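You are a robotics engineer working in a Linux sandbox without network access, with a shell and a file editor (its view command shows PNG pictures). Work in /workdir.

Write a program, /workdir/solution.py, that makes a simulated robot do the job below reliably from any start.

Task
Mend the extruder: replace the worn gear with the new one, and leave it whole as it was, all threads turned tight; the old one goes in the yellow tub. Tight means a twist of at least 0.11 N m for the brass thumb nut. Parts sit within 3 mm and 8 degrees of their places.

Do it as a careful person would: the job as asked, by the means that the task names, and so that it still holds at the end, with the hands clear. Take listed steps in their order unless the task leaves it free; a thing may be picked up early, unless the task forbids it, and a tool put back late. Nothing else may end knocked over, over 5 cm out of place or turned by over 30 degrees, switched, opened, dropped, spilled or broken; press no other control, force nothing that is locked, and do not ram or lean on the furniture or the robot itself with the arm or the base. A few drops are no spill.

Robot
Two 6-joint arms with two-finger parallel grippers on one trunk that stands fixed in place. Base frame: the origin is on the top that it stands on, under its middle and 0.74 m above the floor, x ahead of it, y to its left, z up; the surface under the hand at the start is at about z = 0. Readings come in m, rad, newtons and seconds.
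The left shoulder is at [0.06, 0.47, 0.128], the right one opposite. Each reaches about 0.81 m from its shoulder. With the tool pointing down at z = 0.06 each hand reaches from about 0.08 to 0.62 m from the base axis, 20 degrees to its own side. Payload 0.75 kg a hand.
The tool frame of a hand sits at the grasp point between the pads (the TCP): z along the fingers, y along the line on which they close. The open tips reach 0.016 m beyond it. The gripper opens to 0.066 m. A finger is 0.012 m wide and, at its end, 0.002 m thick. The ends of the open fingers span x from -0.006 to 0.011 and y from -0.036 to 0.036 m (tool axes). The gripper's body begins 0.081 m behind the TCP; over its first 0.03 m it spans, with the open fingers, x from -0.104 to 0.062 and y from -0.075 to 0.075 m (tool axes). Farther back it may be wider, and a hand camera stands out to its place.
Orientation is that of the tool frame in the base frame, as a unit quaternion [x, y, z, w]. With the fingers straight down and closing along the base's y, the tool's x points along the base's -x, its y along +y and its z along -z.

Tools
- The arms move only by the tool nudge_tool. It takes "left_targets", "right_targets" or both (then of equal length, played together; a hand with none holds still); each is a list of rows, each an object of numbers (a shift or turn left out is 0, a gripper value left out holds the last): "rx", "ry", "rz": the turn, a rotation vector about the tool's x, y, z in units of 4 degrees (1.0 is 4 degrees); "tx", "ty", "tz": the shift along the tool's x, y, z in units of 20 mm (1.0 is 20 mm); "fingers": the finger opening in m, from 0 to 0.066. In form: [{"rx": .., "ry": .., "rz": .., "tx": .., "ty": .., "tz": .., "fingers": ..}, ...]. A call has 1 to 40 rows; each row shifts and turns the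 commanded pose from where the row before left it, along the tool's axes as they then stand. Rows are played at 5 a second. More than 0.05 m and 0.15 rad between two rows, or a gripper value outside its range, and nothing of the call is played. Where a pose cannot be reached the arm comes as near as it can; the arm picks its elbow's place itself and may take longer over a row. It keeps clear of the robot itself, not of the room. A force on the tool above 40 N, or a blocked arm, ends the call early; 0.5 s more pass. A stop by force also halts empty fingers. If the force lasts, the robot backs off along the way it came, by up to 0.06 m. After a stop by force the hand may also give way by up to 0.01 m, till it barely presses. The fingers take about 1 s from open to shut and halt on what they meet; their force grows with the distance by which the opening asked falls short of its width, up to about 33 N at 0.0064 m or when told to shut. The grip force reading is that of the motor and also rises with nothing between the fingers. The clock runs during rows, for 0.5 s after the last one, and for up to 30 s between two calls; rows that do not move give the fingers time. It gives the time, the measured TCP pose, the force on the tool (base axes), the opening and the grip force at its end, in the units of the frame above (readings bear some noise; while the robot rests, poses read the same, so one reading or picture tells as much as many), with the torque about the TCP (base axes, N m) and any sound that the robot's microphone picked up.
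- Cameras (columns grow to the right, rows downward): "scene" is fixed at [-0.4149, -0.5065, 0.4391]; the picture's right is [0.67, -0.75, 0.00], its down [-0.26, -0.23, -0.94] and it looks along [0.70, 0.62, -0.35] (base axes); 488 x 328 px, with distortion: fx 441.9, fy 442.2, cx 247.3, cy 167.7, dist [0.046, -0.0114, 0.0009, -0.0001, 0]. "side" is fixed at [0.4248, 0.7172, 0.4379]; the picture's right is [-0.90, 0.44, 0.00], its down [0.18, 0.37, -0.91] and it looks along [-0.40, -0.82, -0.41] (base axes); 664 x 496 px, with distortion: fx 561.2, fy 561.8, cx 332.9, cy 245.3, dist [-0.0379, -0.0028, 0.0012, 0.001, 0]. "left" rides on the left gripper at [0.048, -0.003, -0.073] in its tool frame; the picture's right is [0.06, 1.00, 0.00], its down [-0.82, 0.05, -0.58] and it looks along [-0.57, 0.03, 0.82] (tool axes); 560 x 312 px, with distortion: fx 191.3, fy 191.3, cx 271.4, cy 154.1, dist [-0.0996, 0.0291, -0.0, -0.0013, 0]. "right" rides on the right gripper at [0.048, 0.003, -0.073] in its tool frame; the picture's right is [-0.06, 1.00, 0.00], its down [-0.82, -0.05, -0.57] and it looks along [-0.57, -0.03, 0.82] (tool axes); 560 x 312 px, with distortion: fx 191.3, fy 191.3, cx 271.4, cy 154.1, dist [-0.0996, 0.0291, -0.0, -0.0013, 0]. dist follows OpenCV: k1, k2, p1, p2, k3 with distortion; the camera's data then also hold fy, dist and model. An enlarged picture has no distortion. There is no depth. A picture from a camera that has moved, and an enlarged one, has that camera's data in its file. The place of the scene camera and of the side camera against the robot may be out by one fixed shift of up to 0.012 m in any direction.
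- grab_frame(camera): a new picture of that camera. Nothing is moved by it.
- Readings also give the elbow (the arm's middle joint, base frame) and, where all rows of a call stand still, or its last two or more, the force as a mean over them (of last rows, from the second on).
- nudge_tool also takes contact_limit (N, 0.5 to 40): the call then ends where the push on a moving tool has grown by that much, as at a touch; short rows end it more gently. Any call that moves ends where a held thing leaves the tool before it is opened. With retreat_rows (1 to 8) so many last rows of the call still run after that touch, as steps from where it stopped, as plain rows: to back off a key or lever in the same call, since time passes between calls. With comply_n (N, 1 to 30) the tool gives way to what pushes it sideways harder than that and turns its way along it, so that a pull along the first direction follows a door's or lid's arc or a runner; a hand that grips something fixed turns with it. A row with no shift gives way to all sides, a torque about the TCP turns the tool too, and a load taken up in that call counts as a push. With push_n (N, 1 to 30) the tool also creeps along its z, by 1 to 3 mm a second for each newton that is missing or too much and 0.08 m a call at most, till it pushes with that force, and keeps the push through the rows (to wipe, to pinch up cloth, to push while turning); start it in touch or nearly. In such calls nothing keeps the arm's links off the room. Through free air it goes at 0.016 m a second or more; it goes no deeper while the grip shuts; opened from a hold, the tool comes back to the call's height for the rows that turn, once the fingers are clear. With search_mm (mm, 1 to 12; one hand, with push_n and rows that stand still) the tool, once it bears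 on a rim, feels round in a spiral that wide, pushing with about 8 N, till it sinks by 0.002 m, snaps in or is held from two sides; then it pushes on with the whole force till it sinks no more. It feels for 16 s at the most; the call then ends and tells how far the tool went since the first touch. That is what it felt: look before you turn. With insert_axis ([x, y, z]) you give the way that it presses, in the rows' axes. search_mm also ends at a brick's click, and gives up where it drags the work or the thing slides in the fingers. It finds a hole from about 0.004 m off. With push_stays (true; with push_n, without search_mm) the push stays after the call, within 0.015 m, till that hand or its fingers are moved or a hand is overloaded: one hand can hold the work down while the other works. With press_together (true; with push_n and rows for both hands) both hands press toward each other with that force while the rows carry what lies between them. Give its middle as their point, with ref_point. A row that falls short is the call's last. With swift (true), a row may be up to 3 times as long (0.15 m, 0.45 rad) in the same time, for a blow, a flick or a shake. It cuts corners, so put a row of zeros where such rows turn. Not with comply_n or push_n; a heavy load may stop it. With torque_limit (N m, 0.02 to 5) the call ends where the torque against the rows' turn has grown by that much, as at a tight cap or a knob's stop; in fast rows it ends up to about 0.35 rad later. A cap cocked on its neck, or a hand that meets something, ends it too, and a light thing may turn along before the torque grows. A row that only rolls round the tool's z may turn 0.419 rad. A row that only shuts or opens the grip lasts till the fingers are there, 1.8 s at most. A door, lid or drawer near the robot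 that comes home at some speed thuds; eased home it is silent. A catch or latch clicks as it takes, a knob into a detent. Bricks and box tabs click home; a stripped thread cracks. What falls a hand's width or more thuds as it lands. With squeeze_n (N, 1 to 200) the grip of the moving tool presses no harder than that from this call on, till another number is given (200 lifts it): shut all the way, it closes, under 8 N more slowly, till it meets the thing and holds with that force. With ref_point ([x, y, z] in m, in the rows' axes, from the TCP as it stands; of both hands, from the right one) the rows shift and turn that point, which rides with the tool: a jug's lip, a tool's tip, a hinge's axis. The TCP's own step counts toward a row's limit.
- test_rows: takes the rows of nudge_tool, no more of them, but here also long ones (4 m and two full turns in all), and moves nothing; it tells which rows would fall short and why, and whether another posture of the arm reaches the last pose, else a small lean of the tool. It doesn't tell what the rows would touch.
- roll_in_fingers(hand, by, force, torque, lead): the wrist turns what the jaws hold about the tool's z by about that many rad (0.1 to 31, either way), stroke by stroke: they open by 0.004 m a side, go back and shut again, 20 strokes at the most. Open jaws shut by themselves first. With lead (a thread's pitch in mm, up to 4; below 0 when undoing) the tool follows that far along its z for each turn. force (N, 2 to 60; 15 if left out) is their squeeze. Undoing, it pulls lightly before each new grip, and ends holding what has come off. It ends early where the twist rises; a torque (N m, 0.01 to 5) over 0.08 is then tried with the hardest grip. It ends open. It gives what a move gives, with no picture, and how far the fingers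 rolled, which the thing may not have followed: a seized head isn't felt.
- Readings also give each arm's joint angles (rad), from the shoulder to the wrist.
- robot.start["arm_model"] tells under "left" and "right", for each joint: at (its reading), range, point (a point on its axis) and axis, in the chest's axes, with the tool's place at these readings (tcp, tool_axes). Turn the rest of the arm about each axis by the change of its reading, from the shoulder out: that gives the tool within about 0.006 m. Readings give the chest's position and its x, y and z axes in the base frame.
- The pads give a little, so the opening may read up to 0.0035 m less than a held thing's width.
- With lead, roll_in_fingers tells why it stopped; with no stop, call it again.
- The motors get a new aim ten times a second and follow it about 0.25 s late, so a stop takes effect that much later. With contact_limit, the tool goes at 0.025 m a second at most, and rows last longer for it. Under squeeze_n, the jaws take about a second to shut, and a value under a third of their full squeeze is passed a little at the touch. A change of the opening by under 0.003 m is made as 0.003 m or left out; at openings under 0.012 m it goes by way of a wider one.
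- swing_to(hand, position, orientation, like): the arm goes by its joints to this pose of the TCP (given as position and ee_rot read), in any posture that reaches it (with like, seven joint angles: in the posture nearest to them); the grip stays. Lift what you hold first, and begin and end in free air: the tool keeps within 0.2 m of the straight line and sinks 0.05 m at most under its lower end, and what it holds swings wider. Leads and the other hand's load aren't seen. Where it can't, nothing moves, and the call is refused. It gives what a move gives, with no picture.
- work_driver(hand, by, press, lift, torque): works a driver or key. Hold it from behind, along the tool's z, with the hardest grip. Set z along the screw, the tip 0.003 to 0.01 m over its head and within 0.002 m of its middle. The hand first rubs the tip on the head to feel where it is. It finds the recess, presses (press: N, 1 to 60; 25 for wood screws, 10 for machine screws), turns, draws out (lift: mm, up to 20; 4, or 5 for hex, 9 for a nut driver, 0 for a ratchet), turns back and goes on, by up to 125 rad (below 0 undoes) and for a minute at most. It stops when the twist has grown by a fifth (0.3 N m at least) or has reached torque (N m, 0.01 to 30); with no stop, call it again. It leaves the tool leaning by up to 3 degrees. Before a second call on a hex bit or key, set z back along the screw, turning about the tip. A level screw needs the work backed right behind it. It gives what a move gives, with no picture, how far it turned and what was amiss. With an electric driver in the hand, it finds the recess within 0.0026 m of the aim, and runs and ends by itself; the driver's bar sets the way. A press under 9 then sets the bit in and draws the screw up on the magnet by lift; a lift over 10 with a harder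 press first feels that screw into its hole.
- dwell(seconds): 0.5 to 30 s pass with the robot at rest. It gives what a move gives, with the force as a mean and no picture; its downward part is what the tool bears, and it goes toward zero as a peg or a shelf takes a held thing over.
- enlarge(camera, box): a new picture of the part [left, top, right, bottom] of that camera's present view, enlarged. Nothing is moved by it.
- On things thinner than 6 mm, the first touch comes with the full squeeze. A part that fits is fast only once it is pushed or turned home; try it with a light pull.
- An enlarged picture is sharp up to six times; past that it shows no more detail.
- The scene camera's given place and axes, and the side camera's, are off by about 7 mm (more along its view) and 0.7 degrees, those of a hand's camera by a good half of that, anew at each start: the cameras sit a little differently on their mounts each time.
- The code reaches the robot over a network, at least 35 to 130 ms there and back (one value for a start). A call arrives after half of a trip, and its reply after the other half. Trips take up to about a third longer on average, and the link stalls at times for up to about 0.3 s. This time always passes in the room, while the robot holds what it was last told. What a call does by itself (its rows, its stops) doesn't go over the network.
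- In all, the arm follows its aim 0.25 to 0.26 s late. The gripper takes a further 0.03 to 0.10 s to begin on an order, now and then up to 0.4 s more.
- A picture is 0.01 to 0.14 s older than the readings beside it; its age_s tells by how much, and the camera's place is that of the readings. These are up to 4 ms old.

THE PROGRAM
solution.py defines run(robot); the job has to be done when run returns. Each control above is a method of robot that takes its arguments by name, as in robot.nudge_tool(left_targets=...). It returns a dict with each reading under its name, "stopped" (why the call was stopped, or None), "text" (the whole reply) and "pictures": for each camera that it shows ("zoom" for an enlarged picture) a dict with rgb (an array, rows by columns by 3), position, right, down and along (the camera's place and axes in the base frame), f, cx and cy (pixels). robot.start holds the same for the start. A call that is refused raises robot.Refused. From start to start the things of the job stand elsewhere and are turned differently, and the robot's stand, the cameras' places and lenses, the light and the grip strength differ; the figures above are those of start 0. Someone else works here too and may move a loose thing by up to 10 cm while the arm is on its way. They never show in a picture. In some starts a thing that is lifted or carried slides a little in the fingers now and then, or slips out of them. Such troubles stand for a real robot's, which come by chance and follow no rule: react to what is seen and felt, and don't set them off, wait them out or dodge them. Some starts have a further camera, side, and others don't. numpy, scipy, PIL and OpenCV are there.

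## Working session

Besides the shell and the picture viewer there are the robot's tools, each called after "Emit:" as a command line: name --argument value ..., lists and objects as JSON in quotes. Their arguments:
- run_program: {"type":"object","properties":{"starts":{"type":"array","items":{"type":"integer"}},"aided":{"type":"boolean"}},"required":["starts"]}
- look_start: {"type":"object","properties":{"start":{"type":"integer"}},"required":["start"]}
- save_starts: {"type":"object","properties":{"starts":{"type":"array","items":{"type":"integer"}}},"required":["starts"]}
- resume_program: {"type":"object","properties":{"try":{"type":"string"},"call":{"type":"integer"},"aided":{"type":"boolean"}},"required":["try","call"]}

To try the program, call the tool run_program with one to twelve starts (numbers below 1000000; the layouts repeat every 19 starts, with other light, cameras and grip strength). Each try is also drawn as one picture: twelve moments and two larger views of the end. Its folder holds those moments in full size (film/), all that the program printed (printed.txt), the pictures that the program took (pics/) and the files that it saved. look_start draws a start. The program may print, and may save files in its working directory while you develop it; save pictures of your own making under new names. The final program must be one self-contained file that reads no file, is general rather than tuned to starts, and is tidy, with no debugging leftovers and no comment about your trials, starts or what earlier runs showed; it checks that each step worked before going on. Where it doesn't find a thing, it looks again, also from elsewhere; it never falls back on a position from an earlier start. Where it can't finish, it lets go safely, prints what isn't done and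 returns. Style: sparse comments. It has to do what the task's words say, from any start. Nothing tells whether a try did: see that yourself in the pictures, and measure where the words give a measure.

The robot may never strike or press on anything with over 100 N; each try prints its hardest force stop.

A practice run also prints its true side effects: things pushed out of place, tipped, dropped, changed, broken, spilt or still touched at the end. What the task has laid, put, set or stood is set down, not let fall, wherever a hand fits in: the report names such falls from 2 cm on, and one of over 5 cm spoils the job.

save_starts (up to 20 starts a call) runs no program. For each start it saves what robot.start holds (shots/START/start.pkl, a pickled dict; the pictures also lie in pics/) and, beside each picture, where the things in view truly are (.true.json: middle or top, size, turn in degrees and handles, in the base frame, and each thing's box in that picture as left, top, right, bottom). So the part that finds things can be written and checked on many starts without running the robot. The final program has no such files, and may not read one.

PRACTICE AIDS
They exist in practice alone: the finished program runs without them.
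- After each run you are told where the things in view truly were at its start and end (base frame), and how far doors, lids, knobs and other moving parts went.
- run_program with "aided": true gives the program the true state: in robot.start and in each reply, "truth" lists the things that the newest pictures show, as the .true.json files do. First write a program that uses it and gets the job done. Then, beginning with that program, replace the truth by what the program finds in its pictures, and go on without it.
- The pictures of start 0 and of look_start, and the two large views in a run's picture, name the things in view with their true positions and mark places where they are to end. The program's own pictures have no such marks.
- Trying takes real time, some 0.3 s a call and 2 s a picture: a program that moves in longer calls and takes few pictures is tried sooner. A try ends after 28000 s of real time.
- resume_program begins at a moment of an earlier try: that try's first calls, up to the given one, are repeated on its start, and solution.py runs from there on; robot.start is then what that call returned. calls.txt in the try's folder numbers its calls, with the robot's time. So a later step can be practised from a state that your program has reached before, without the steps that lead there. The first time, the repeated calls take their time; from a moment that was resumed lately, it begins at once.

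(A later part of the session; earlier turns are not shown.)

View /workdir/runs/038_start116/film.png

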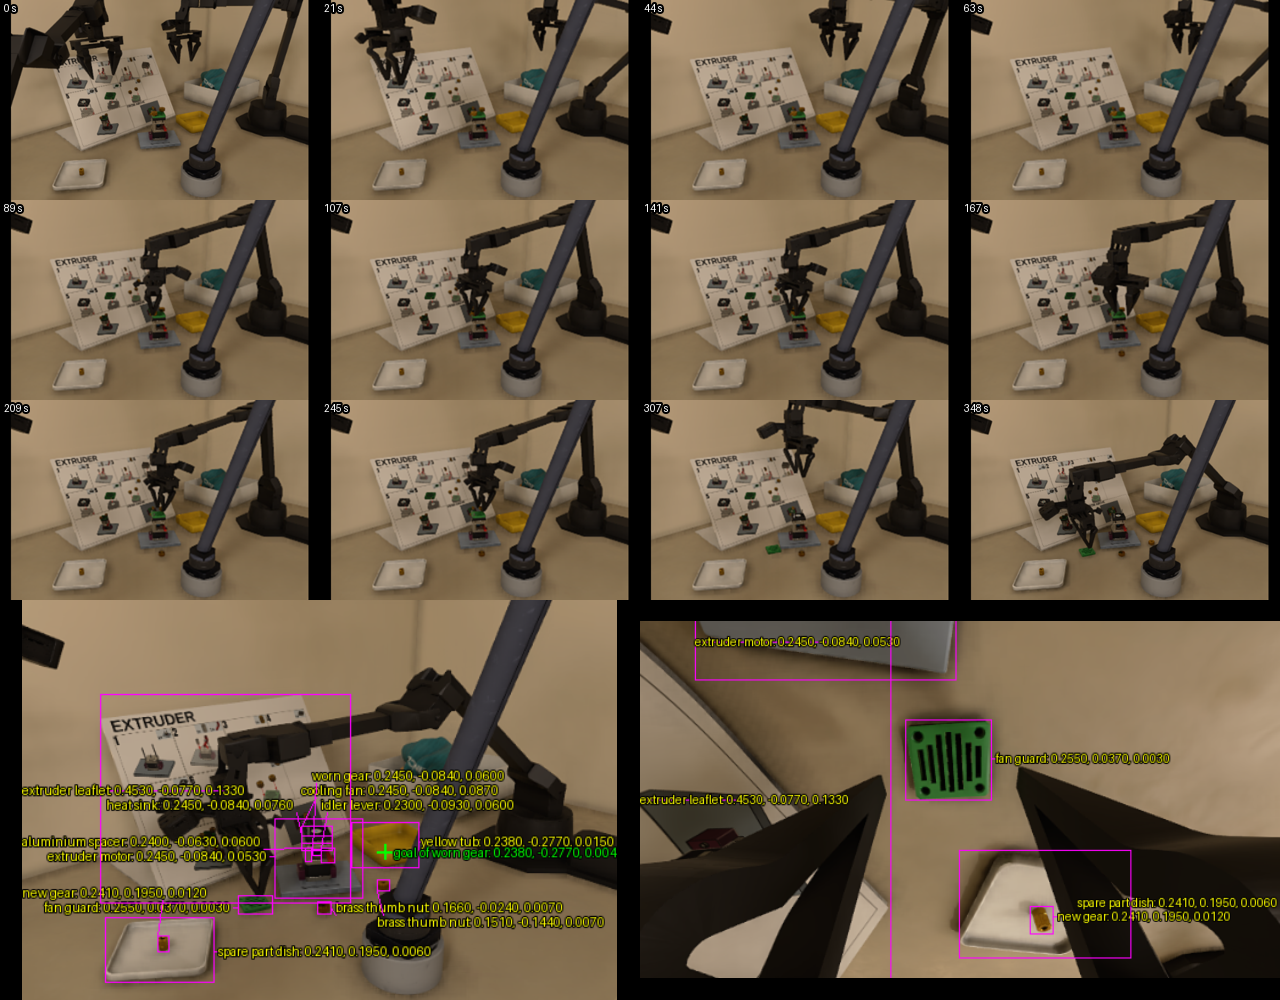

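```bash
cd /workdir && cat src/*.py | cmp - solution.py && cmp solution.py dev/clean_035.py && wc -l src/*.py && cat src/d_arm.py
```

```text
   99 src/a_geom.py
  263 src/b_vision.py
  133 src/c_models.py
  287 src/d_arm.py
   45 src/e_table.py
  630 src/f_job.py
 1457 total


# ---------------------------------------------------------------- arms

JOINTS = [0, 1, 3, 4, 5, 6]
OPEN, TRUNK = 66.0, 52.0


class Chain:
    """An arm's kinematics."""

    def __init__(self, start, side):
        model = start["arm_model"][side]
        chest = pose(np.array(start["chest axes"]).T, 1000 * np.array(start["chest position"]))
        self.zero = np.array(model["at"])[JOINTS]
        self.limits = np.array(model["range"])[JOINTS] + np.outer((1, 1, 1, 1, 1, 0), (0.08, -0.08))
        self.limits[4, 0] = 0.25
        self.points = apply(chest, 1000 * np.array(model["point"])[JOINTS])
        self.axes = unit(np.array(model["axis"])[JOINTS] @ chest[:3, :3].T)
        self.tool = chest @ pose(np.array(model["tool_axes"]).T, 1000 * np.array(model["tcp"]))
        self.tool[:3, :3] = Rotation.from_matrix(self.tool[:3, :3]).as_matrix()

    def forward(self, q):
        """The tool's pose and Jacobian."""
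        t, axes, points = np.eye(4), [], []
        for point, axis, angle in zip(self.points, self.axes, q - self.zero):
            axes.append(t[:3, :3] @ axis)
            points.append(apply(t, point))
            rot = cv2.Rodrigues(axis * angle)[0]
            t = t @ pose(rot, point - rot @ point)
        t = t @ self.tool
        return t, np.vstack([np.cross(axes, t[:3, 3] - np.array(points)).T, np.transpose(axes)])

    def displace(self, by):
        self.points += by
        self.tool[:3, 3] += by

    def solve(self, target, q):
        """The joint angles near q that give the pose, or None."""
        for _ in range(30):
            t, jacobian = self.forward(q)
            miss = np.r_[target[:3, 3] - t[:3, 3], cv2.Rodrigues(target[:3, :3] @ t[:3, :3].T)[0].ravel()]
            step = np.linalg.lstsq(jacobian, miss, rcond=None)[0]
            q = q + step * min(1, 0.4 / (np.abs(step).max() + 1e-12))
            if np.abs(step).max() < 1e-4:
                return q
        return None


class Arm:
    """One arm. Poses are true ones as far as known; `bias` is what the joint readings lack."""

    def __init__(self, robot, side):
        self.robot, self.side, self.sign = robot, side, 1 if side == "left" else -1
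        self.nominal, self.chain = Chain(robot.start, side), Chain(robot.start, side)
        self.bias = np.zeros(6)
        self.doubt = np.diag([0.008, 0.012, 0.012, 0.04, 0.025, 0.04, 5, 100, 100, 1.0]) ** 2
        self.anchor = None
        self.load = self.held = None
        self.roll_sign = np.sign(self.chain.axes[5] @ self.chain.tool[:3, 2])
        self.sag = np.array([0, -18, -11, 0, 1.5, 0]) / 1000
        self.friction = np.array([5.5, 12, 10.5, 3.5, 2.5, 6]) / 1000
        self.read(robot.start)
        self.lens = View(robot.start["pictures"][side])
        self.eye = inv(self.tool) @ self.lens.pose
        self.hold_here()

    def read(self, reply):
        self.reply = reply
        value = lambda name: np.array(reply[f"{self.side}_{name}"])
        read = pose(Rotation.from_quat(value("ee_rot")).as_matrix(), 1000 * value("position"))
        q = self.nominal.solve(read, value("joint angles")[JOINTS])
        self.q = value("joint angles")[JOINTS] if q is None else q
        self.width = 1000 * float(value("width"))
        self.twist = value("wrist_torque") @ read[:3, 2]

    @property
    def tool(self):
        return self.chain.forward(self.q + self.bias)[0]

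    @property
    def roll(self):
        return self.roll_sign * np.degrees(self.q[5])

    @property
    def lean(self):
        """How far the hand leans forward on the part that it holds, in steps of 15 degrees."""
        return 15 * round(np.degrees(np.arcsin(self.held[0, 2])) / 15) if self.load else 0

    def distance_to(self, point):
        return np.linalg.norm(point[:2] - self.chain.points[0, :2])

    def heading_to(self, point):
        x, y = point[:2] - self.chain.points[0, :2]
        return np.degrees(np.arctan2(y, x))

    def works_at(self, t):
        """Whether the hand can work there, pointing down, from the table to the travelling height."""
        return 170 < self.distance_to(t[:3, 3]) < 548

    def reaches(self, target):
        """Whether the arm takes the pose with its elbow and its wrist well bent."""
        try:
            q = self.joints_for(target)
        except Trouble:
            return False
        wrist = apply(target, (0, 0, -200))
        return q[4] > 0.5 and np.hypot(self.distance_to(wrist), wrist[2] - 128) < 598

    def load_boxes(self):
        return [self.load.model.box(self.tool @ self.held, 1.3)] if self.load else []

    def joints_for(self, target, near=None):
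        q = self.chain.solve(target, (self.q if near is None else near) + self.bias)
        if q is not None and near is None:
            q[5] = wrap(q[5], 2 * np.pi)
        if q is None or (q < self.chain.limits[:, 0]).any() or (q > self.chain.limits[:, 1]).any():
            raise Trouble(f"the {self.side} hand can't reach {target[:3, 3].round()}")
        return q - self.bias

    def hold_here(self):
        """Makes the pose that the arm has the commanded one."""
        self.command = self.q + self.sag
        self.aim = self.nominal.forward(self.command)[0]
        like = np.insert(self.q, 2, 0).tolist()
        with suppress(self.robot.Refused):
            self.read(self.robot.swing_to(hand=self.side, position=(self.aim[:3, 3] / 1000).tolist(), like=like,
                                          orientation=Rotation.from_matrix(self.aim[:3, :3]).as_quat().tolist()))

    def rows(self, commands):
        """The rows that lead through these joint commands."""
        rows = []
        for command in commands:
            way = to_vec(inv(self.aim) @ self.nominal.forward(command)[0])
            swing = np.abs(command - self.command).max()
            count = int(max(np.linalg.norm(way[:3]) / 45, np.linalg.norm(way[3:]) / 0.135, swing / 0.15)) + 1
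            for self.command in np.linspace(self.command, command, count + 1)[1:]:
                aim = self.nominal.forward(self.command)[0]
                step = to_vec(inv(self.aim) @ aim) / np.r_[[20] * 3, [np.radians(4)] * 3]
                rows.append(dict(zip(("tx", "ty", "tz", "rx", "ry", "rz"), step.tolist())))
                self.aim = aim
        return rows

    def roll_rows(self, degrees, step=23.5):
        count = int(abs(degrees) / step) + 1
        self.aim = self.aim @ turn(degrees)
        self.command = self.nominal.solve(self.aim, self.command + self.roll_sign * np.radians(degrees) * np.eye(6)[5])
        return [{"rz": degrees / 4 / count}] * count

    def rest_rows(self):
        """Takes the push off the joints, which would else creep on."""
        return self.rows([self.q + self.sag])

    def unwind(self, target):
        """Rolls the wrist first where the way to the target could else lead past its stop."""
        by = self.roll_sign * np.degrees(self.joints_for(target)[5] - self.q[5])
        if abs(by) > 80 or abs(self.roll) > 125:
            self.send(self.rest_rows() + self.roll_rows(by))

    def send(self, rows):
        """Plays the rows and tells whether all were in reach; a slip or a stop is a trouble."""
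        for first in range(0, len(rows), 40):
            self.read(self.robot.nudge_tool(**{f"{self.side}_targets": rows[first:first + 40]}))
            stopped, short = self.reply["stopped"], "out of reach" in self.reply["text"]
            if stopped or short:
                self.hold_here()
            if self.load and (self.width < self.load.width - 4 or "left the tool" in str(stopped)):
                part, self.load = self.load, None
                part.place, part.lost = upright(self.tool @ self.held), True
                raise Trouble(f"the {part.name} has slipped out of the fingers")
            if stopped:
                raise Trouble(f"the {self.side} hand has met something")
            if short:
                return False
        return True

    def learn(self, heading, gain=0.4):
        """Updates how far the joints that have just moved trail their commands."""
        miss = (self.command - self.q - self.sag - heading * self.friction) * np.abs(heading)
        miss *= gain * min(1, 0.015 / (np.abs(miss).max() + 1e-9))
        share = np.array([0.4, 0.85, 0.85, 0.4, 0.85, 0.4])
        self.sag = self.sag + share * miss
        self.friction = np.clip(self.friction + (1 - share) * miss * heading, 0.001, 0.02)

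    def move(self, target, step=25.0, free=True):
        """A straight line to the target, with each joint's command led by its friction."""
        t, path, commands = self.tool, [self.q], []
        twist = Rotation.from_matrix(target[:3, :3] @ t[:3, :3].T).as_rotvec()
        way = target[:3, 3] - t[:3, 3]
        count = int(max(np.linalg.norm(way) / step, np.linalg.norm(twist) / 0.1)) + 1
        for share in np.arange(1, count + 1) / count:
            between = pose(cv2.Rodrigues(share * twist)[0] @ t[:3, :3], t[:3, 3] + share * way)
            path.append(self.joints_for(between, path[-1]))
        for i in range(1, count + 1):
            trend = path[i] - path[max(i - 3, 0)] if step > 10 else path[-1] - path[0]
            heading = np.sign(trend) * (np.abs(trend) > 0.002)
            commands.append(path[i] + self.sag + heading * self.friction)
        if self.send(self.rows(commands)) and free:
            self.learn(heading * (np.abs(trend) > 0.008))

    def settle(self, target, across, up=2.0):
        """Comes to the pose from above, again and again until it is met; tells whether it was."""
        goal = self.joints_for(target)
        heading = np.sign(goal - self.joints_for(shift(z=10) @ target, goal))
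        heading[[0, 3, 5]] = 1
        back = heading * (2 * self.friction + (0.004, 0.011, 0.013, 0.008, 0.01, 0.008))
        for attempt in range(24):
            command = goal + self.sag + heading * self.friction
            if not self.send(self.rows([command - back, command - back, command - back / 2, command])):
                break
            miss = apply(inv(target) @ self.tool, (0, 0, 18)) - (0, 0, 18)
            if np.linalg.norm(miss) > 20:
                raise Trouble(f"the {self.side} hand is held back")
            self.learn(heading, max(1 / (attempt + 2.5), 0.2))
            if max(np.hypot(*miss[:2]) / across, abs(miss[2]) / up) < 1 + attempt / 24:
                return True
        return False

    def descend(self, target):
        """Straight down to the pose, and again until the height is right."""
        self.move(target, step=4)
        for _ in range(6):
            high = self.tool[2, 3] - target[2, 3]
            if abs(high) < 0.7:
                break
            self.move(shift(z=6) @ target, step=6, free=False)
            self.move(shift(z=-0.4 * np.clip(high, -3, 3)) @ target, step=2, free=False)

    def fingers(self, width):
        self.send(self.rest_rows() + [{"fingers": width / 1000}])

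    def picture(self, box=None):
        box = (0, 0, *self.lens.rgb.shape[1::-1]) if box is None else box
        view = View(self.robot.enlarge(camera=self.side, box=[int(b) for b in box])["pictures"]["zoom"])
        view.pose = self.tool @ self.eye
        view.mask = hull_mask(view, [apply(inv(self.eye), p) for p in finger_outline(self.width)])
        return view

    def look(self, points):
        """An enlarged picture that takes in the points."""
        size = np.array(self.lens.rgb.shape[1::-1])
        pixels = np.clip(self.lens.project(apply(inv(self.tool @ self.eye), points)), 0, size)
        half = size * np.clip(0.55 * (np.ptp(pixels, axis=0) / size).max(), 0.085, 0.5)
        centre = np.clip((pixels.min(0) + pixels.max(0)) / 2, half, size - half)
        return self.picture(np.r_[centre - half, centre + half])

    def level(self, seen):
        """Refines the joints' bias from a sight of the stand, which is upright and on the table."""
        tool, jacobian = self.chain.forward(self.q + self.bias)
        middle = apply(seen, (0, 0, 60))
        here = np.r_[middle[:2], np.radians(yaw_of(seen))]
        if self.anchor is None or np.abs((here - self.anchor) / (12, 12, 0.06)).max() > 1:
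            self.anchor, self.doubt[7:], self.doubt[:, 7:] = here, 0, 0
            self.doubt[7:, 7:] = np.diag([100, 100, 1.0]) ** 2
        self.doubt[7:, 7:] += np.diag([0.3, 0.3, 0.003]) ** 2
        slope = np.zeros((6, 10))
        slope[:3, :6] = jacobian[:3] + np.cross(jacobian[3:].T, middle - tool[:3, 3]).T
        slope[3:, :6], slope[2, 6], slope[[0, 1, 5], [7, 8, 9]] = jacobian[3:], 1, -1
        off = self.anchor - here
        miss = np.r_[off[:2], 60 - middle[2], np.cross(seen[:3, 2], UP)[:2], off[2]]
        noise = np.diag([1.5, 1.5, 1.3, 0.006, 0.006, 0.004]) ** 2
        gain = self.doubt @ slope.T @ np.linalg.inv(slope @ self.doubt @ slope.T + noise)
        change = gain @ miss
        self.doubt = self.doubt - gain @ slope @ self.doubt
        self.bias, self.anchor = self.bias + change[:6], self.anchor + change[7:]
        self.chain.displace(change[6] * UP)
        return self.tool @ inv(tool) @ seen

    def rebase(self, by):
        """Shifts this arm's idea of the room, so that it agrees with the other's."""
        self.chain.displace(np.r_[by, 0])
        self.anchor[:2] += by
        return shift(*by)

    def calibrate(self):
        """Finds the camera's true place from the fingertips at two openings; tells whether they were seen."""
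        sets = []
        for width, box in ((26, (205, 85, 345, 163)), (OPEN, (165, 75, 385, 198))):
            self.fingers(width)
            sets.append((self.picture(box), finger_edges(self.width), None))
        guess = inv(self.eye)
        shifts = grid_of(*[spread(11, 1)] * 3)
        offset = shifts[edge_scores(sets[1][0], guess, sets[1][1], shifts, 1.0, None).argmax()]
        fit = Fit(sets, guess @ shift(*offset), (8, 5, 3, 3), (9, 9, 9, 0.4, 0.4, 0.4))
        if fit.share > 0.7:
            self.eye = inv(fit.pose)
        return fit.share > 0.7
```

```bash
cd /workdir && cat src/f_job.py
```

```text
# ---------------------------------------------------------------- the job

TRAVEL, STANDOFF = 150.0, 55.0
LOOKOUTS = [(200, 220), (200, 390), (110, 250), (290, 250)]
STROKE, THREAD, PITCH, SEAT = 330.0, 2200.0, 0.7, 98.0
DITHER = [(0, 0), (0, 0), (1.2, 0), (-1.2, 0), (0, 1.2), (0, -1.2)]
TIGHT = ((1, 0.25), (3, 0.17), (8, 0.135))
PINCH, TIPPING = 13.0, 41.0
TILTS = [turn(a) @ turn(tilt, ACROSS) @ turn(-a)
         for tilt, step in ((0, 360), (22, 60), (45, 45)) for a in range(0, 360, step)]

# Doubts of a guessed pose: across, up (mm), tilt, yaw (degrees).
UNKNOWN, ROUGH, NEARBY, CLOSE = (24, 15, 4, 90), (18, 4, 1, 12), (8, 3, 0.6, 3), (5, 2, 0.4, 2)
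HELD_PLATE, HELD_ROUND = (3, 2.5, 4, 1), (2.25, 2.5, 0.3, 0)


class Part:
    """A part, its home on the stand and how it is gripped.

    `place` is where it lies loose, `model` that one of its faces which is up, `failed` the grips that missed it."""

    def __init__(self, faces, home, grip, width, opening, forward=3.0, aside=0.0):
        self.faces, self.model, self.name, self.home = faces, faces[0], faces[0].name, home
        self.grip, self.width, self.opening, self.forward, self.aside = grip, width, opening, forward, aside
        self.place, self.lost, self.failed = None, False, []

    def grasp(self, bearing=0.0, lean=0.0):
        """The tool's pose on the part, leaning forward about the point that the fingers pinch."""
        pinch = shift(z=self.grip - PINCH + 0.05 * abs(lean))
        return turn(bearing) @ pinch @ turn(lean, ACROSS) @ shift(self.forward, 0, PINCH) @ FLIP

    def tool_at(self, t, heading, above=0.0):
        """The tool's pose for gripping the part at t; the heading is in the room."""
        return t @ shift(z=above) @ self.grasp(heading - yaw_of(t))


class Nut(Part):
    """A thumb nut; `out` is how far it is turned up from its seat, `idle` the twists of its free run."""

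    def __init__(self, stud):
        super().__init__([NUT], shift(*stud, SEAT), 21.5, 18.6, 38, forward=0)
        self.out, self.idle = 0.0, []

    def set_out(self, degrees):
        self.out = degrees
        self.home[2, 3] = SEAT + np.clip(degrees, 0, THREAD) / 360 * PITCH


class Job:
    def __init__(self, robot):
        self.arms = [Arm(robot, side) for side in ("left", "right")]
        self.nuts = [Nut(stud) for stud in STUDS]
        self.plates = [Part([SINK, SINK_BACK], shift(z=70), 18, 41, 58),
                       Part([FAN, FAN_BACK], shift(z=82), 18.5, 41.4, 58), Part([GUARD], shift(z=92), 17.8, 41.4, 58)]
        self.worn, self.new = [Part([model], shift(z=52), 24, 11.2, 24, aside=33) for model in (WORN, NEW)]
        self.mounted = [self.worn] + self.plates + self.nuts
        self.parts = self.mounted + [self.new]
        self.table, self.bad_spots = Table(), []
        self.stand = self.dish = self.tub = self.relay = None
        self.active = self.arms[0]

    # ---- moving

    def use(self, arm):
        """Only one hand at a time works over the table."""
        if self.active is not arm:
            self.park(self.active)
        self.active = arm

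    def park(self, arm):
        self.travel(arm, downward((200, 390 * arm.sign, 280), -90 * arm.sign))

    def travel(self, arm, target):
        """Up, across above everything, and down."""
        here, way = arm.tool, []
        if apart(here, target) > 12 or np.linalg.norm(to_vec(inv(here) @ target)[3:]) > 0.26:
            if here[2, 3] < TRAVEL - 4:
                arm.move(shift(z=TRAVEL - here[2, 3]) @ here, step=10)
            arm.unwind(target)
            if target[2, 3] < TRAVEL - 4:
                way = [shift(z=TRAVEL - target[2, 3]) @ target]
        for t in way + [target]:
            arm.move(t, step=25 if t[2, 3] > TRAVEL - 5 else 10)

    def over(self, t, heading, back, height):
        return shift(*t[:2, 3], height) @ turn(heading) @ shift(-back) @ FLIP

    def facing(self, arm, t, period=180):
        """The heading along t's x that suits the arm best."""
        natural = arm.heading_to(t[:3, 3])
        return natural + wrap(yaw_of(t) - natural, period)

    # ---- looking

    def stand_model(self):
        return stand_model([(part.model, part.home) for part in self.mounted])

    def sight(self, arm, model, guess, doubt, hiding=()):
        view = arm.look(apply(guess, model.corners(doubt[0] + 3)))
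        return match(view, model, guess, doubt, arm.load_boxes() + list(hiding))

    def candidates(self, arm, model, guess, radius, first=()):
        """Likely poses round the guess, from one viewpoint after another."""
        heading = arm.heading_to(guess[:3, 3])
        near = [self.over(guess, heading + aside, back, 250)
                for aside, back in ((0, 100), (0, 20), (0, 170), (60, 70), (-60, 70), (0, -50))]
        yaws = np.arange(0, model.period or 1, 10)
        for viewpoint in list(first) + near + self.lookouts(arm):
            if arm.reaches(viewpoint):
                self.travel(arm, viewpoint)
                view = arm.look(apply(guess, model.corners(radius)))
                found = search(view, upright(guess), model.outline, radius, model.step, yaws, 6)
                yield from (t for score, t in found if score > 0.25)

    def find(self, arm, model, guess, radius, doubt=ROUGH, allowed=lambda t: True, first=()):
        for t in filter(allowed, self.candidates(arm, model, guess, radius, first)):
            seen = self.sight(arm, model, t, doubt)
            if seen is not None:
                return nearest_turn(seen, yaw_of(guess), model.period)
        raise Trouble(f"the {model.name} is nowhere to be seen")

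    def see_loose(self, arm, part, doubt):
        """Updates the place of a loose part; tells whether it was seen."""
        tilted = tilt_of(part.place) > 0.01
        seen = self.sight(arm, part.model, part.place, (*doubt[:2], 5, 8) if tilted else doubt, self.solids(part))
        if seen is not None:
            part.place = seen if tilted else upright(seen)
        return seen is not None

    def examine(self, arm, part, guess, across):
        """Whether the part is seen near the guess, where a plate may lie tilted or upside down."""
        view, solids = arm.look(apply(guess, part.model.corners(across + 8))), self.solids(part)
        tilts, doubt = (TILTS, (across, 8, 10, 90)) if part.model.period else (TILTS[:1], (across, 8, 1, 0))
        for model in part.faces:
            middle = shift(z=model.height / 2)
            fits = [fit_near(view, model, guess @ middle @ tilt @ inv(middle), doubt, solids) for tilt in tilts]
            for share, seen in sorted(fits, key=lambda fit: -fit[0]):
                corners = apply(seen, model.corners())
                rests = -10 < min(corners[:, 2].min(), gaps_to(solids, corners).min()) < 10
                fits_face = share > 0.8 and (model is part.faces[0] or is_plain(view, model, seen))
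                if fits_face and rests and gaps_to(solids, corners.mean(0)) > -2:
                    part.model = model
                    part.place = nearest_turn(seen if model.period else upright(seen), yaw_of(part.place), model.period)
                    return True
        return False

    def lookouts(self, arm):
        return [downward((x, y * arm.sign, 280), -90 * arm.sign) for x, y in LOOKOUTS]

    def see_stand(self, arm, doubt=NEARBY):
        """Updates the stand's pose from where the hand is; tells whether it was seen."""
        guess = self.stand
        if arm.load:
            # A held part hides too much to tell the stand's height and tilt.
            guess = shift(*apply(guess, (0, 0, 50))[:2]) @ turn(yaw_of(guess))
            doubt = (doubt[0], 0.6, 0.15, doubt[3])
        seen = self.sight(arm, self.stand_model(), guess, doubt)
        if seen is not None:
            self.stand = seen if arm.load else arm.level(seen)
        return seen is not None

    def go_to_stand(self, arm, pose_for):
        """Travels to a pose that depends on the stand's, until the stand is seen where it was expected."""
        self.use(arm)
        for _ in range(4):
            before = self.stand
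            self.travel(arm, pose_for())
            if not self.see_stand(arm, ROUGH):
                self.stand = self.find(arm, self.stand_model(), self.stand, 130, (18, 4, 1, 90))
            elif apart(before, self.stand) < 8:
                return
        raise Trouble("the extruder doesn't stay in its place")

    def calibrate(self, arm):
        for lookout in self.lookouts(arm)[1:]:
            self.travel(arm, lookout)
            if arm.calibrate():
                return
        raise Trouble(f"the {arm.side} camera doesn't show the fingertips")

    def survey(self):
        for arm in self.arms:
            self.park(arm)
        for arm in self.arms:
            self.calibrate(arm)
            first = self.stand
            guess, radius = (shift(220, 0), 210) if first is None else (first, 110)
            seen = self.find(arm, self.stand_model(), guess, radius, UNKNOWN, first=self.lookouts(arm)[:1])
            self.stand = arm.level(seen)
            for aside in (40, -40, 0):
                heading = arm.heading_to(self.stand[:3, 3]) + aside
                viewpoint = self.over(self.stand, heading, 60, 200)
                viewpoint = viewpoint if arm.reaches(viewpoint) else self.over(self.stand, heading, 140, 200)
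                if arm.reaches(viewpoint):
                    self.travel(arm, viewpoint)
                    self.see_stand(arm, (24, 8, 3, 8))
            if first is not None and apart(first, self.stand) < 30:
                self.stand = arm.rebase(first[:2, 3] - self.stand[:2, 3]) @ self.stand
            self.table.low |= self.table.box(self.stand, (80, 65))
            for lookout in self.lookouts(arm)[:2]:
                self.travel(arm, lookout)
                self.table.add_view(arm.picture())
        self.dish, self.tub = self.find_tray(DISH), self.find_tray(TUB)
        self.new.place = self.dish @ shift(z=4)
        if not all(arm.works_at(self.stand) for arm in self.arms):
            self.relay = self.spot_for(self.new, self.arms)

    def find_tray(self, model):
        for arm in self.arms[::1 if model is DISH else -1]:
            self.use(arm)
            try:
                seen = self.find(arm, model, shift(220, 250 * arm.sign), 200, first=self.lookouts(arm)[1::-1],
                                 allowed=lambda t: apart(t, self.stand) > 80)
            except Trouble:
                continue
            self.table.low |= self.table.box(seen, 80)
            return upright(seen)
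        raise Trouble(f"the {model.name} is nowhere to be seen")

    # ---- room for the hand

    def solids(self, part):
        """Boxes round the stand, the trays' walls and all parts but this one."""
        boxes = [(self.stand, low, high) for low, high in STAND_SOLIDS]
        boxes += [(tray @ turn(side), (54, -61, 0), (61, 61, model.height))
                  for tray, model in ((self.dish, DISH), (self.tub, TUB)) for side in range(0, 360, 90)]
        return boxes + [other.model.box(self.stand @ other.home if other in self.mounted else other.place)
                        for other in self.parts if other is not part]

    def room(self, part, tools):
        """The room to spare round the open hand at each pose, and that between its body and unknown things."""
        solids, tall = self.solids(part), self.table.tall()
        tips, body = [(np.c_[points, np.ones(len(points))] @ np.transpose(tools, (0, 2, 1)))[..., :3]
                      for points in hand_points(part.opening)]
        gaps = [gaps_to(solids, tips, 3), self.table.gaps(tall, tips), gaps_to(solids, body), body[..., 2],
                np.linalg.norm(body[..., :2], axis=-1) - TRUNK]
        return np.hstack(gaps).min(1) - 7, self.table.gaps(tall, body).min(1) - 7

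    def gets_at(self, arm, tool):
        """Whether the hand reaches the pose, and those from which it comes to it."""
        return all(arm.reaches(shift(z=up) @ t) for t in (tool, tool @ shift(z=-STANDOFF - 15))
                   for up in (0, max(TRAVEL - t[2, 3], 0)))

    def spot_for(self, part, arms, leans=()):
        """A bare place near the stand which these hands reach, the first of them also at these leans."""
        table, arm = self.table, arms[0]
        taken = ~table.bare & table.low | table.box(self.dish, 62) | table.box(self.tub, 62)
        if self.relay is not None and arm is arms[-1]:
            taken |= table.disc(self.relay, 32)
        for spot in self.bad_spots if leans else ():
            taken |= table.disc(spot, 10)
        points = table.points[::3, ::3].reshape(-1, 3)
        points = points[(table.gaps(taken | table.tall(), points) > part.model.half + 8)
                        & (gaps_to(self.solids(part), points) > 1.3 * part.model.half + 5)]
        spots = [(shift(*p) @ turn(arm.heading_to(p) + aside), aside) for p in points
                 if all(hand.works_at(shift(*p)) for hand in arms) for aside in range(-90, 91, 30)]
        grasps = [part.grasp(0, lean) for lean in {0, arm.lean, *leans}]
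        if spots:
            near, far = np.min([self.room(part, [t @ grasp for t, _ in spots]) for grasp in grasps], axis=0)
            cost = [apart(t, self.stand) + 0.3 * abs(aside) + 500 * (t[0, 3] < TRUNK) for t, aside in spots]
            cost += 1000 * (far < 0) + 10 * bool(leans) * (35 - far).clip(0) - 12 * np.minimum(near, far).clip(max=10)
            for i in np.argsort(cost):
                if near[i] > 0 and far[i] > -30 and all(self.gets_at(arm, spots[i][0] @ grasp) for grasp in grasps):
                    return spots[i][0]
        raise Trouble(f"no free place for the {part.name}")

    def grasp_for(self, part, preferred):
        """The hand and the grasp that best get at the loose part, if possible those used on the stand."""
        usual = self.facing(preferred, self.stand) - yaw_of(self.stand)
        ways = grid_of((0, 15, -15, 30, -30), np.arange(0, 360, 90 if part.model.period else 15))
        grasps = [part.grasp(usual + bearing, lean) for lean, bearing in ways]
        tools = part.place @ np.array(grasps)
        near, far = self.room(part, tools)
        merit = np.interp(near, (-20, 0, 6), (-100, 0, 9)) + np.interp(far, (-50, -15, 12), (-80, -5, 4))
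        merit -= 0.15 * np.abs(ways[:, 0]) + 10 * tools[:, 2, 2]
        for tool in part.failed:
            merit -= 30 * (np.abs(tools - tool) < (0.35, 0.35, 0.35, 25)).all((1, 2))
        options = []
        for arm in self.arms:
            asides = np.abs(wrap(np.array([yaw_of(t @ FLIP) for t in tools]) - arm.heading_to(part.place[:3, 3])))
            own = merit - 0.04 * asides - 30 * (asides > 125) + 15 * (arm is preferred and arm.works_at(part.place))
            own[0] += 20 * bool(arm is preferred and part.model.period and near[0] > -3)
            options += [(own[i], arm, i) for i in np.flatnonzero((asides < 160) & (near > -20) & (far > -50))]
        for _, arm, i in sorted(options, key=lambda option: -option[0]):
< truncated lines 287-298 >
... False
        held = inv(arm.tool) @ at
        held[1, 3] = 0
        arm.load, arm.held = part, held
        return True

    def release(self, arm):
        part, at = arm.load, upright(arm.tool @ arm.held)
        arm.fingers(part.opening)
        arm.load, part.place = None, at

    def check_load(self, arm):
        """Looks how the part sits in the fingers, where it may have slid."""
        model, guess = arm.load.model, arm.tool @ arm.held
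        view = arm.look(apply(guess, model.corners(8)))
        seen = match(view, model, guess, HELD_PLATE if model.period else HELD_ROUND, heights=spread(7.5, 2.5))
        if seen is not None:
            arm.held = inv(arm.tool) @ seen

    def take_off(self, arm, part):
        """Takes a plate or the gear off the stand."""
        grasp = part.grasp(self.facing(arm, self.stand) + part.aside - yaw_of(self.stand))
        tool = lambda above: self.stand @ part.home @ shift(z=above) @ grasp
        arm.fingers(part.opening)
        for _ in range(3):
            self.go_to_stand(arm, lambda: tool(TRAVEL - part.home[2, 3] - part.grip))
            arm.move(tool(16), step=10)
            if not self.see_stand(arm):
                continue
            arm.settle(tool(13), 1.2)
            arm.descend(tool(0))
            if self.grip(arm, part, self.stand @ part.home):
                self.mounted.remove(part)
                arm.move(shift(z=(STUD_TOP if part.model.period else SHAFT_TOP) + 6 - part.home[2, 3]) @ arm.tool,
                         step=3, free=False)
                return
        raise Trouble(f"the {part.name} can't be gripped")

    def lower(self, arm, at):
        """Brings the held part to rest at that pose and lets it go."""
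        rest = at @ inv(arm.held)
        arm.move(shift(z=12) @ rest, step=12)
        arm.move(shift(z=-3) @ rest, step=3, free=False)
        self.release(arm)

    def set_down(self, arm, spot):
        """Sets the held part down; the spot's x is the hand's heading."""
        part = arm.load
        self.travel(arm, shift(z=TRAVEL - part.grip - spot[2, 3]) @ spot @ part.grasp(0, arm.lean))
        self.check_load(arm)
        self.lower(arm, nearest_turn(spot, yaw_of(arm.tool @ arm.held), 0))
        arm.move(shift(z=30) @ arm.tool, step=8)
        self.see_loose(arm, part, NEARBY)

    def pick_up(self, arm, part, grasp):
        """Takes a part that lies loose."""
        self.use(arm)
        arm.fingers(part.opening)
        tool = lambda above: part.place @ shift(z=above) @ grasp
        top = part.model.height
        part.lost, part.failed = True, part.failed + [tool(0)]
        self.travel(arm, tool(top + 6) @ shift(z=-STANDOFF))
        if self.see_loose(arm, part, ROUGH):
            arm.move(tool(top + 6), step=10)
            if self.see_loose(arm, part, NEARBY):
                arm.settle(tool(top + 2), 1.2)
                arm.descend(tool(0))
                if self.grip(arm, part, part.place):
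                    part.lost, part.failed = False, []
                    arm.move(shift(z=30) @ arm.tool, step=8)
                    return self.check_load(arm)
        raise Trouble(f"the {part.name} can't be picked up")

    def turn_over(self, arm):
        """Tips the held plate onto its edge, takes a new grip, and tips it on to its other face."""
        part, half, middle = arm.load, arm.load.model.half, arm.load.model.height / 2
        spot = self.spot_for(part, [arm], (TIPPING, TIPPING - 90))
        self.bad_spots.append(spot)
        self.set_down(arm, spot)
        part.place = nearest_turn(part.place, yaw_of(spot), 90)
        self.pick_up(arm, part, part.grasp(0, TIPPING))
        flat, part.lost = part.place, True
        standing = flat @ shift(z=half) @ turn(-90, ACROSS) @ shift(z=-middle)
        self.lower(arm, standing)
        anew = flat @ shift(z=half - 9) @ part.grasp(0, TIPPING)
        arm.move(shift(z=5) @ anew, step=10)
        arm.settle(anew, 1.5)
        if self.grip(arm, part, standing):
            arm.move(shift(z=20) @ arm.tool, step=8)
            self.lower(arm, flat @ shift(z=2 * middle + 4) @ FLIP)
            self.bad_spots.pop()

    def turn_on_stand(self, arm, part):
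        """How the held part is to be turned: a plate as it was, or else half round; a round one to suit the hand."""
        tool = self.stand @ part.home @ inv(arm.held)
        if not part.model.period:
            return turn(self.facing(arm, self.stand) + part.aside - yaw_of(tool @ FLIP))
        aside = abs(wrap(yaw_of(tool @ FLIP) - arm.heading_to(self.stand[:3, 3])))
        return turn(0 if aside < 90 or aside < 140 and self.gets_at(arm, tool) else 180)

    def put_on(self, arm, part):
        """Lowers the held part over the studs or the shaft and lets it go."""
        tip = SHAFT_TOP if part.model is NEW else STUD_TOP
        rest, turned = part.home[2, 3], self.turn_on_stand(arm, part)

        def tool(height):
            return self.stand @ shift(*part.home[:2, 3] + offset, height) @ turned @ inv(arm.held)

        def sinks(height, below):
            arm.move(tool(height), step=3, free=False)
            if part.model.period:
                self.check_load(arm)
            at = (inv(self.stand) @ arm.tool @ arm.held)[:3, 3]
            return at[2] < below and np.linalg.norm(at[:2] - part.home[:2, 3]) < 3

        for attempt, offset in enumerate(2 * DITHER):
            self.go_to_stand(arm, lambda: tool(TRAVEL - part.grip))
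            arm.move(tool(tip + 8), step=10)
            self.check_load(arm)
            if not self.see_stand(arm, CLOSE) or not arm.settle(tool(tip + 3), 0.7, 1.5):
                continue
            if part.model is NUT:
                seated = sinks(tip - 5.5, tip - 2.8 + 0.12 * attempt)
            else:
                seated = any(sinks(tip - depth, tip - 3.5) for depth in (5.5, 8)) and sinks(rest - 2, rest + 2.5)
            if seated:
                return self.leave_at_home(arm, part)
        raise Trouble(f"the {part.name} doesn't go on")

    def leave_at_home(self, arm, part):
        self.release(arm)
        arm.move(shift(z=20) @ arm.tool, step=8)
        if not self.is_home(arm, part):
            part.lost = True
            raise Trouble(f"the {part.name} isn't in its place")

    def is_home(self, arm, part):
        """Whether the part is seen in its place on the stand, where it is then counted."""
        others = [other for other in self.mounted if other is not part]
        self.mounted = others + [part]
        self.see_stand(arm)
        home = self.stand @ part.home
        seen = self.sight(arm, part.model, home, NEARBY)
        if seen is None or apart(seen, home) > 3 or abs(seen[2, 3] - home[2, 3]) > 5:
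            self.mounted = others
            return False
        return True

    # ---- nuts

    def wind(self, arm, nut, start):
        """Rolls the open hand to the start of a stroke and grips the nut."""
        arm.send(arm.rest_rows() + [{"fingers": nut.opening / 1000}] + arm.roll_rows(start - arm.roll))
        arm.load = None
        for _ in range(4):
            if not self.see_stand(arm):
                self.above_nut(arm, nut)
                arm.send(arm.rest_rows() + arm.roll_rows(start - arm.roll))
                continue
            target = nut.tool_at(self.stand @ nut.home, yaw_of(arm.tool @ FLIP), (SEAT - nut.home[2, 3]) / 4)
            if arm.tool[2, 3] > target[2, 3] + 15:
                arm.move(shift(z=10) @ target, step=8)
                continue
            arm.settle(target @ shift(0.5), 0.85)
            if self.grip(arm, nut, self.stand @ nut.home):
                return
        raise Trouble("the thumb nut can't be gripped")

    def above_nut(self, arm, nut):
        arm.fingers(nut.opening)
        self.go_to_stand(arm, lambda: nut.tool_at(self.stand @ nut.home, self.facing(arm, self.stand), 28))

    def unscrew(self, arm, nut):
        """Turns the nut until it can be lifted off."""
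        self.above_nut(arm, nut)
        for _ in range(11):
            self.wind(arm, nut, STROKE / 2)
            arm.send(arm.roll_rows(-STROKE))
            nut.set_out(nut.out + STROKE)
            if nut.out > THREAD:
                before = arm.tool[2, 3]
                arm.move(shift(z=3) @ arm.tool, step=2, free=False)
                if arm.tool[2, 3] > before + 1.5:
                    self.mounted.remove(nut)
                    nut.set_out(THREAD)
                    arm.move(shift(z=12) @ arm.tool, step=4)
                    return
        raise Trouble("a thumb nut doesn't come off")

    def screw_on(self, arm, nut):
        """Turns the nut down until the twist stays well above that of its free run."""
        self.above_nut(arm, nut)
        for _ in range(12):
            self.wind(arm, nut, -STROKE / 2)
            arm.move(shift(z=-2) @ arm.tool, step=2, free=False)
            end, twists = nut.out - STROKE, [0.0]
            while nut.out > end:
                step = min(5 if twists[-1] > 0.05 else max(nut.out - 300, 12), nut.out - end)
                arm.send(arm.roll_rows(step))
                nut.set_out(nut.out - step)
                twists.append(-arm.twist - np.median(nut.idle) if len(nut.idle) >= 4 else 0.0)
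                if twists[-1] < 0.05:
                    nut.idle.append(-arm.twist)
                if any(len(twists) > n and min(np.mean(twists[-n:]), twists[-1] + 0.03) > level for n, level in TIGHT):
                    nut.set_out(0.0)
                    return self.leave_at_home(arm, nut)
        raise Trouble("a thumb nut doesn't turn tight")

    # ---- the steps

    def nearest(self, t):
        return min(self.arms, key=lambda arm: arm.distance_to(t[:3, 3]))

    def recover(self, arm, part):
        """Finds a part that isn't where it should be: on the stand, then in ever wider circles."""
        last, part.model = part.place, part.faces[0]
        arm.fingers(part.opening)
        self.travel(arm, shift(z=max(TRAVEL - arm.tool[2, 3], 0)) @ arm.tool)
        if apart(last, self.stand) < 45:
            for aside, back in ((part.aside, 0), (part.aside, 25), (-40, 0)):
                heading = self.facing(arm, self.stand) + aside
                self.travel(arm, self.over(self.stand @ part.home, heading, back, TRAVEL + 15))
                if self.is_home(arm, part) or self.examine(arm, part, self.stand @ shift(z=part.home[2, 3] + 6), 18):
                    return
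        for radius in (130, 320):
            for hand in sorted(self.arms, key=lambda hand: hand is not arm):
                self.use(hand)
                solids, tall = self.solids(part), self.table.tall()
                for t in self.candidates(hand, part.faces[-1], shift(*last[:2, 3], 5), radius):
                    free = gaps_to(solids, t[:3, 3] + 10 * UP * (apart(t, self.stand) < 85)) > -2
                    if free and self.table.gaps(tall, t[:3, 3]) > -10 and self.examine(hand, part, t, 9):
                        return
        raise Lost(f"the {part.name} is nowhere to be seen")

    def locate(self, part):
        if part.lost:
            self.recover(self.active, part)
            part.lost = False

    def let_go(self, arm):
        if arm.load in self.mounted:
            self.release(arm)
        elif arm.load:
            self.set_down(arm, self.spot_for(arm.load, [arm]))

    def persist(self, step, part):
        """Does the step, and begins it anew after a slip or a failure."""
        for tries_left in range(7, -1, -1):
            try:
                self.let_go(self.active)
                self.locate(part)
                return step(part)
            except Trouble as trouble:
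                if isinstance(trouble, Lost) or not tries_left:
                    raise

    def fetch(self, part, arm):
        """Gets the part squarely into that hand, if need be by way of the other and the table."""
        for _ in range(6):
            if part in self.mounted:
                first = arm if arm.works_at(self.stand) else self.nearest(self.stand)
                (self.unscrew if part.model is NUT else self.take_off)(first, part)
            else:
                first, grasp = self.grasp_for(part, arm)
                self.pick_up(first, part, grasp)
            if part.model is not part.faces[0]:
                self.turn_over(first)
                self.locate(part)
            elif first is not arm or first.lean:
                self.set_down(first, self.spot_for(part, [first] if first.lean else [first, arm]))
            else:
                return
        raise Trouble(f"the {part.name} is out of reach")

    def lay_aside(self, part):
        arm = self.nearest(self.stand)
        self.fetch(part, arm)
        self.let_go(arm)

    def see_tub(self, arm):
        self.travel(arm, self.over(self.tub, arm.heading_to(self.tub[:3, 3]), 90, TRAVEL))
        seen = self.sight(arm, TUB, self.tub, ROUGH)
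        self.tub = upright(self.find(arm, TUB, self.tub, 120) if seen is None else seen)

    def discard(self, part):
        arm = self.nearest(self.tub)
        for _ in range(4):
            if part not in self.mounted and np.abs((inv(self.tub) @ part.place)[:2, 3]).max() < 55:
                return
            self.fetch(part, arm)
            self.see_tub(arm)
            self.set_down(arm, shift(*self.tub[:2, 3], 4) @ turn(arm.heading_to(self.tub[:3, 3])))
            self.see_tub(arm)
        raise Trouble(f"the {part.name} doesn't stay in the tub")

    def mount(self, part):
        arm = self.nearest(self.stand)
        if part not in self.mounted:
            if not arm.works_at(part.place) and self.nearest(part.place).works_at(self.stand):
                arm = self.nearest(part.place)
            self.fetch(part, arm)
            self.put_on(arm, part)
        if part.model is NUT:
            self.screw_on(arm, part)

    def steps(self):
        """What is to be done, in words and as a call."""
        plan = [("take off the {}", self.lay_aside, part) for part in self.nuts + self.plates[::-1]]
        plan += [("put the {} in the tub", self.discard, self.worn)]
        plan += [("fit the {}", self.mount, part) for part in [self.new] + self.plates + self.nuts[::-1]]
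        return [("look round", self.survey)] + [(words.format(part.name), partial(self.persist, step, part))
                                                for words, step, part in plan]

    def withdraw(self):
        """Sets down what is still held and takes the hands away."""
        self.let_go(self.active)
        for arm in self.arms:
            self.park(arm)


def run(robot):
    job = Job(robot)
    steps = job.steps()
    try:
        while steps:
            steps[0][1]()
            del steps[0]
    except Exception as trouble:
        print(f"Stopped: {trouble}. Not done: {'; '.join(words for words, _ in steps)}.")
    try:
        job.withdraw()
    except Exception as trouble:
        print(f"The hand isn't clear: {trouble}.")
```

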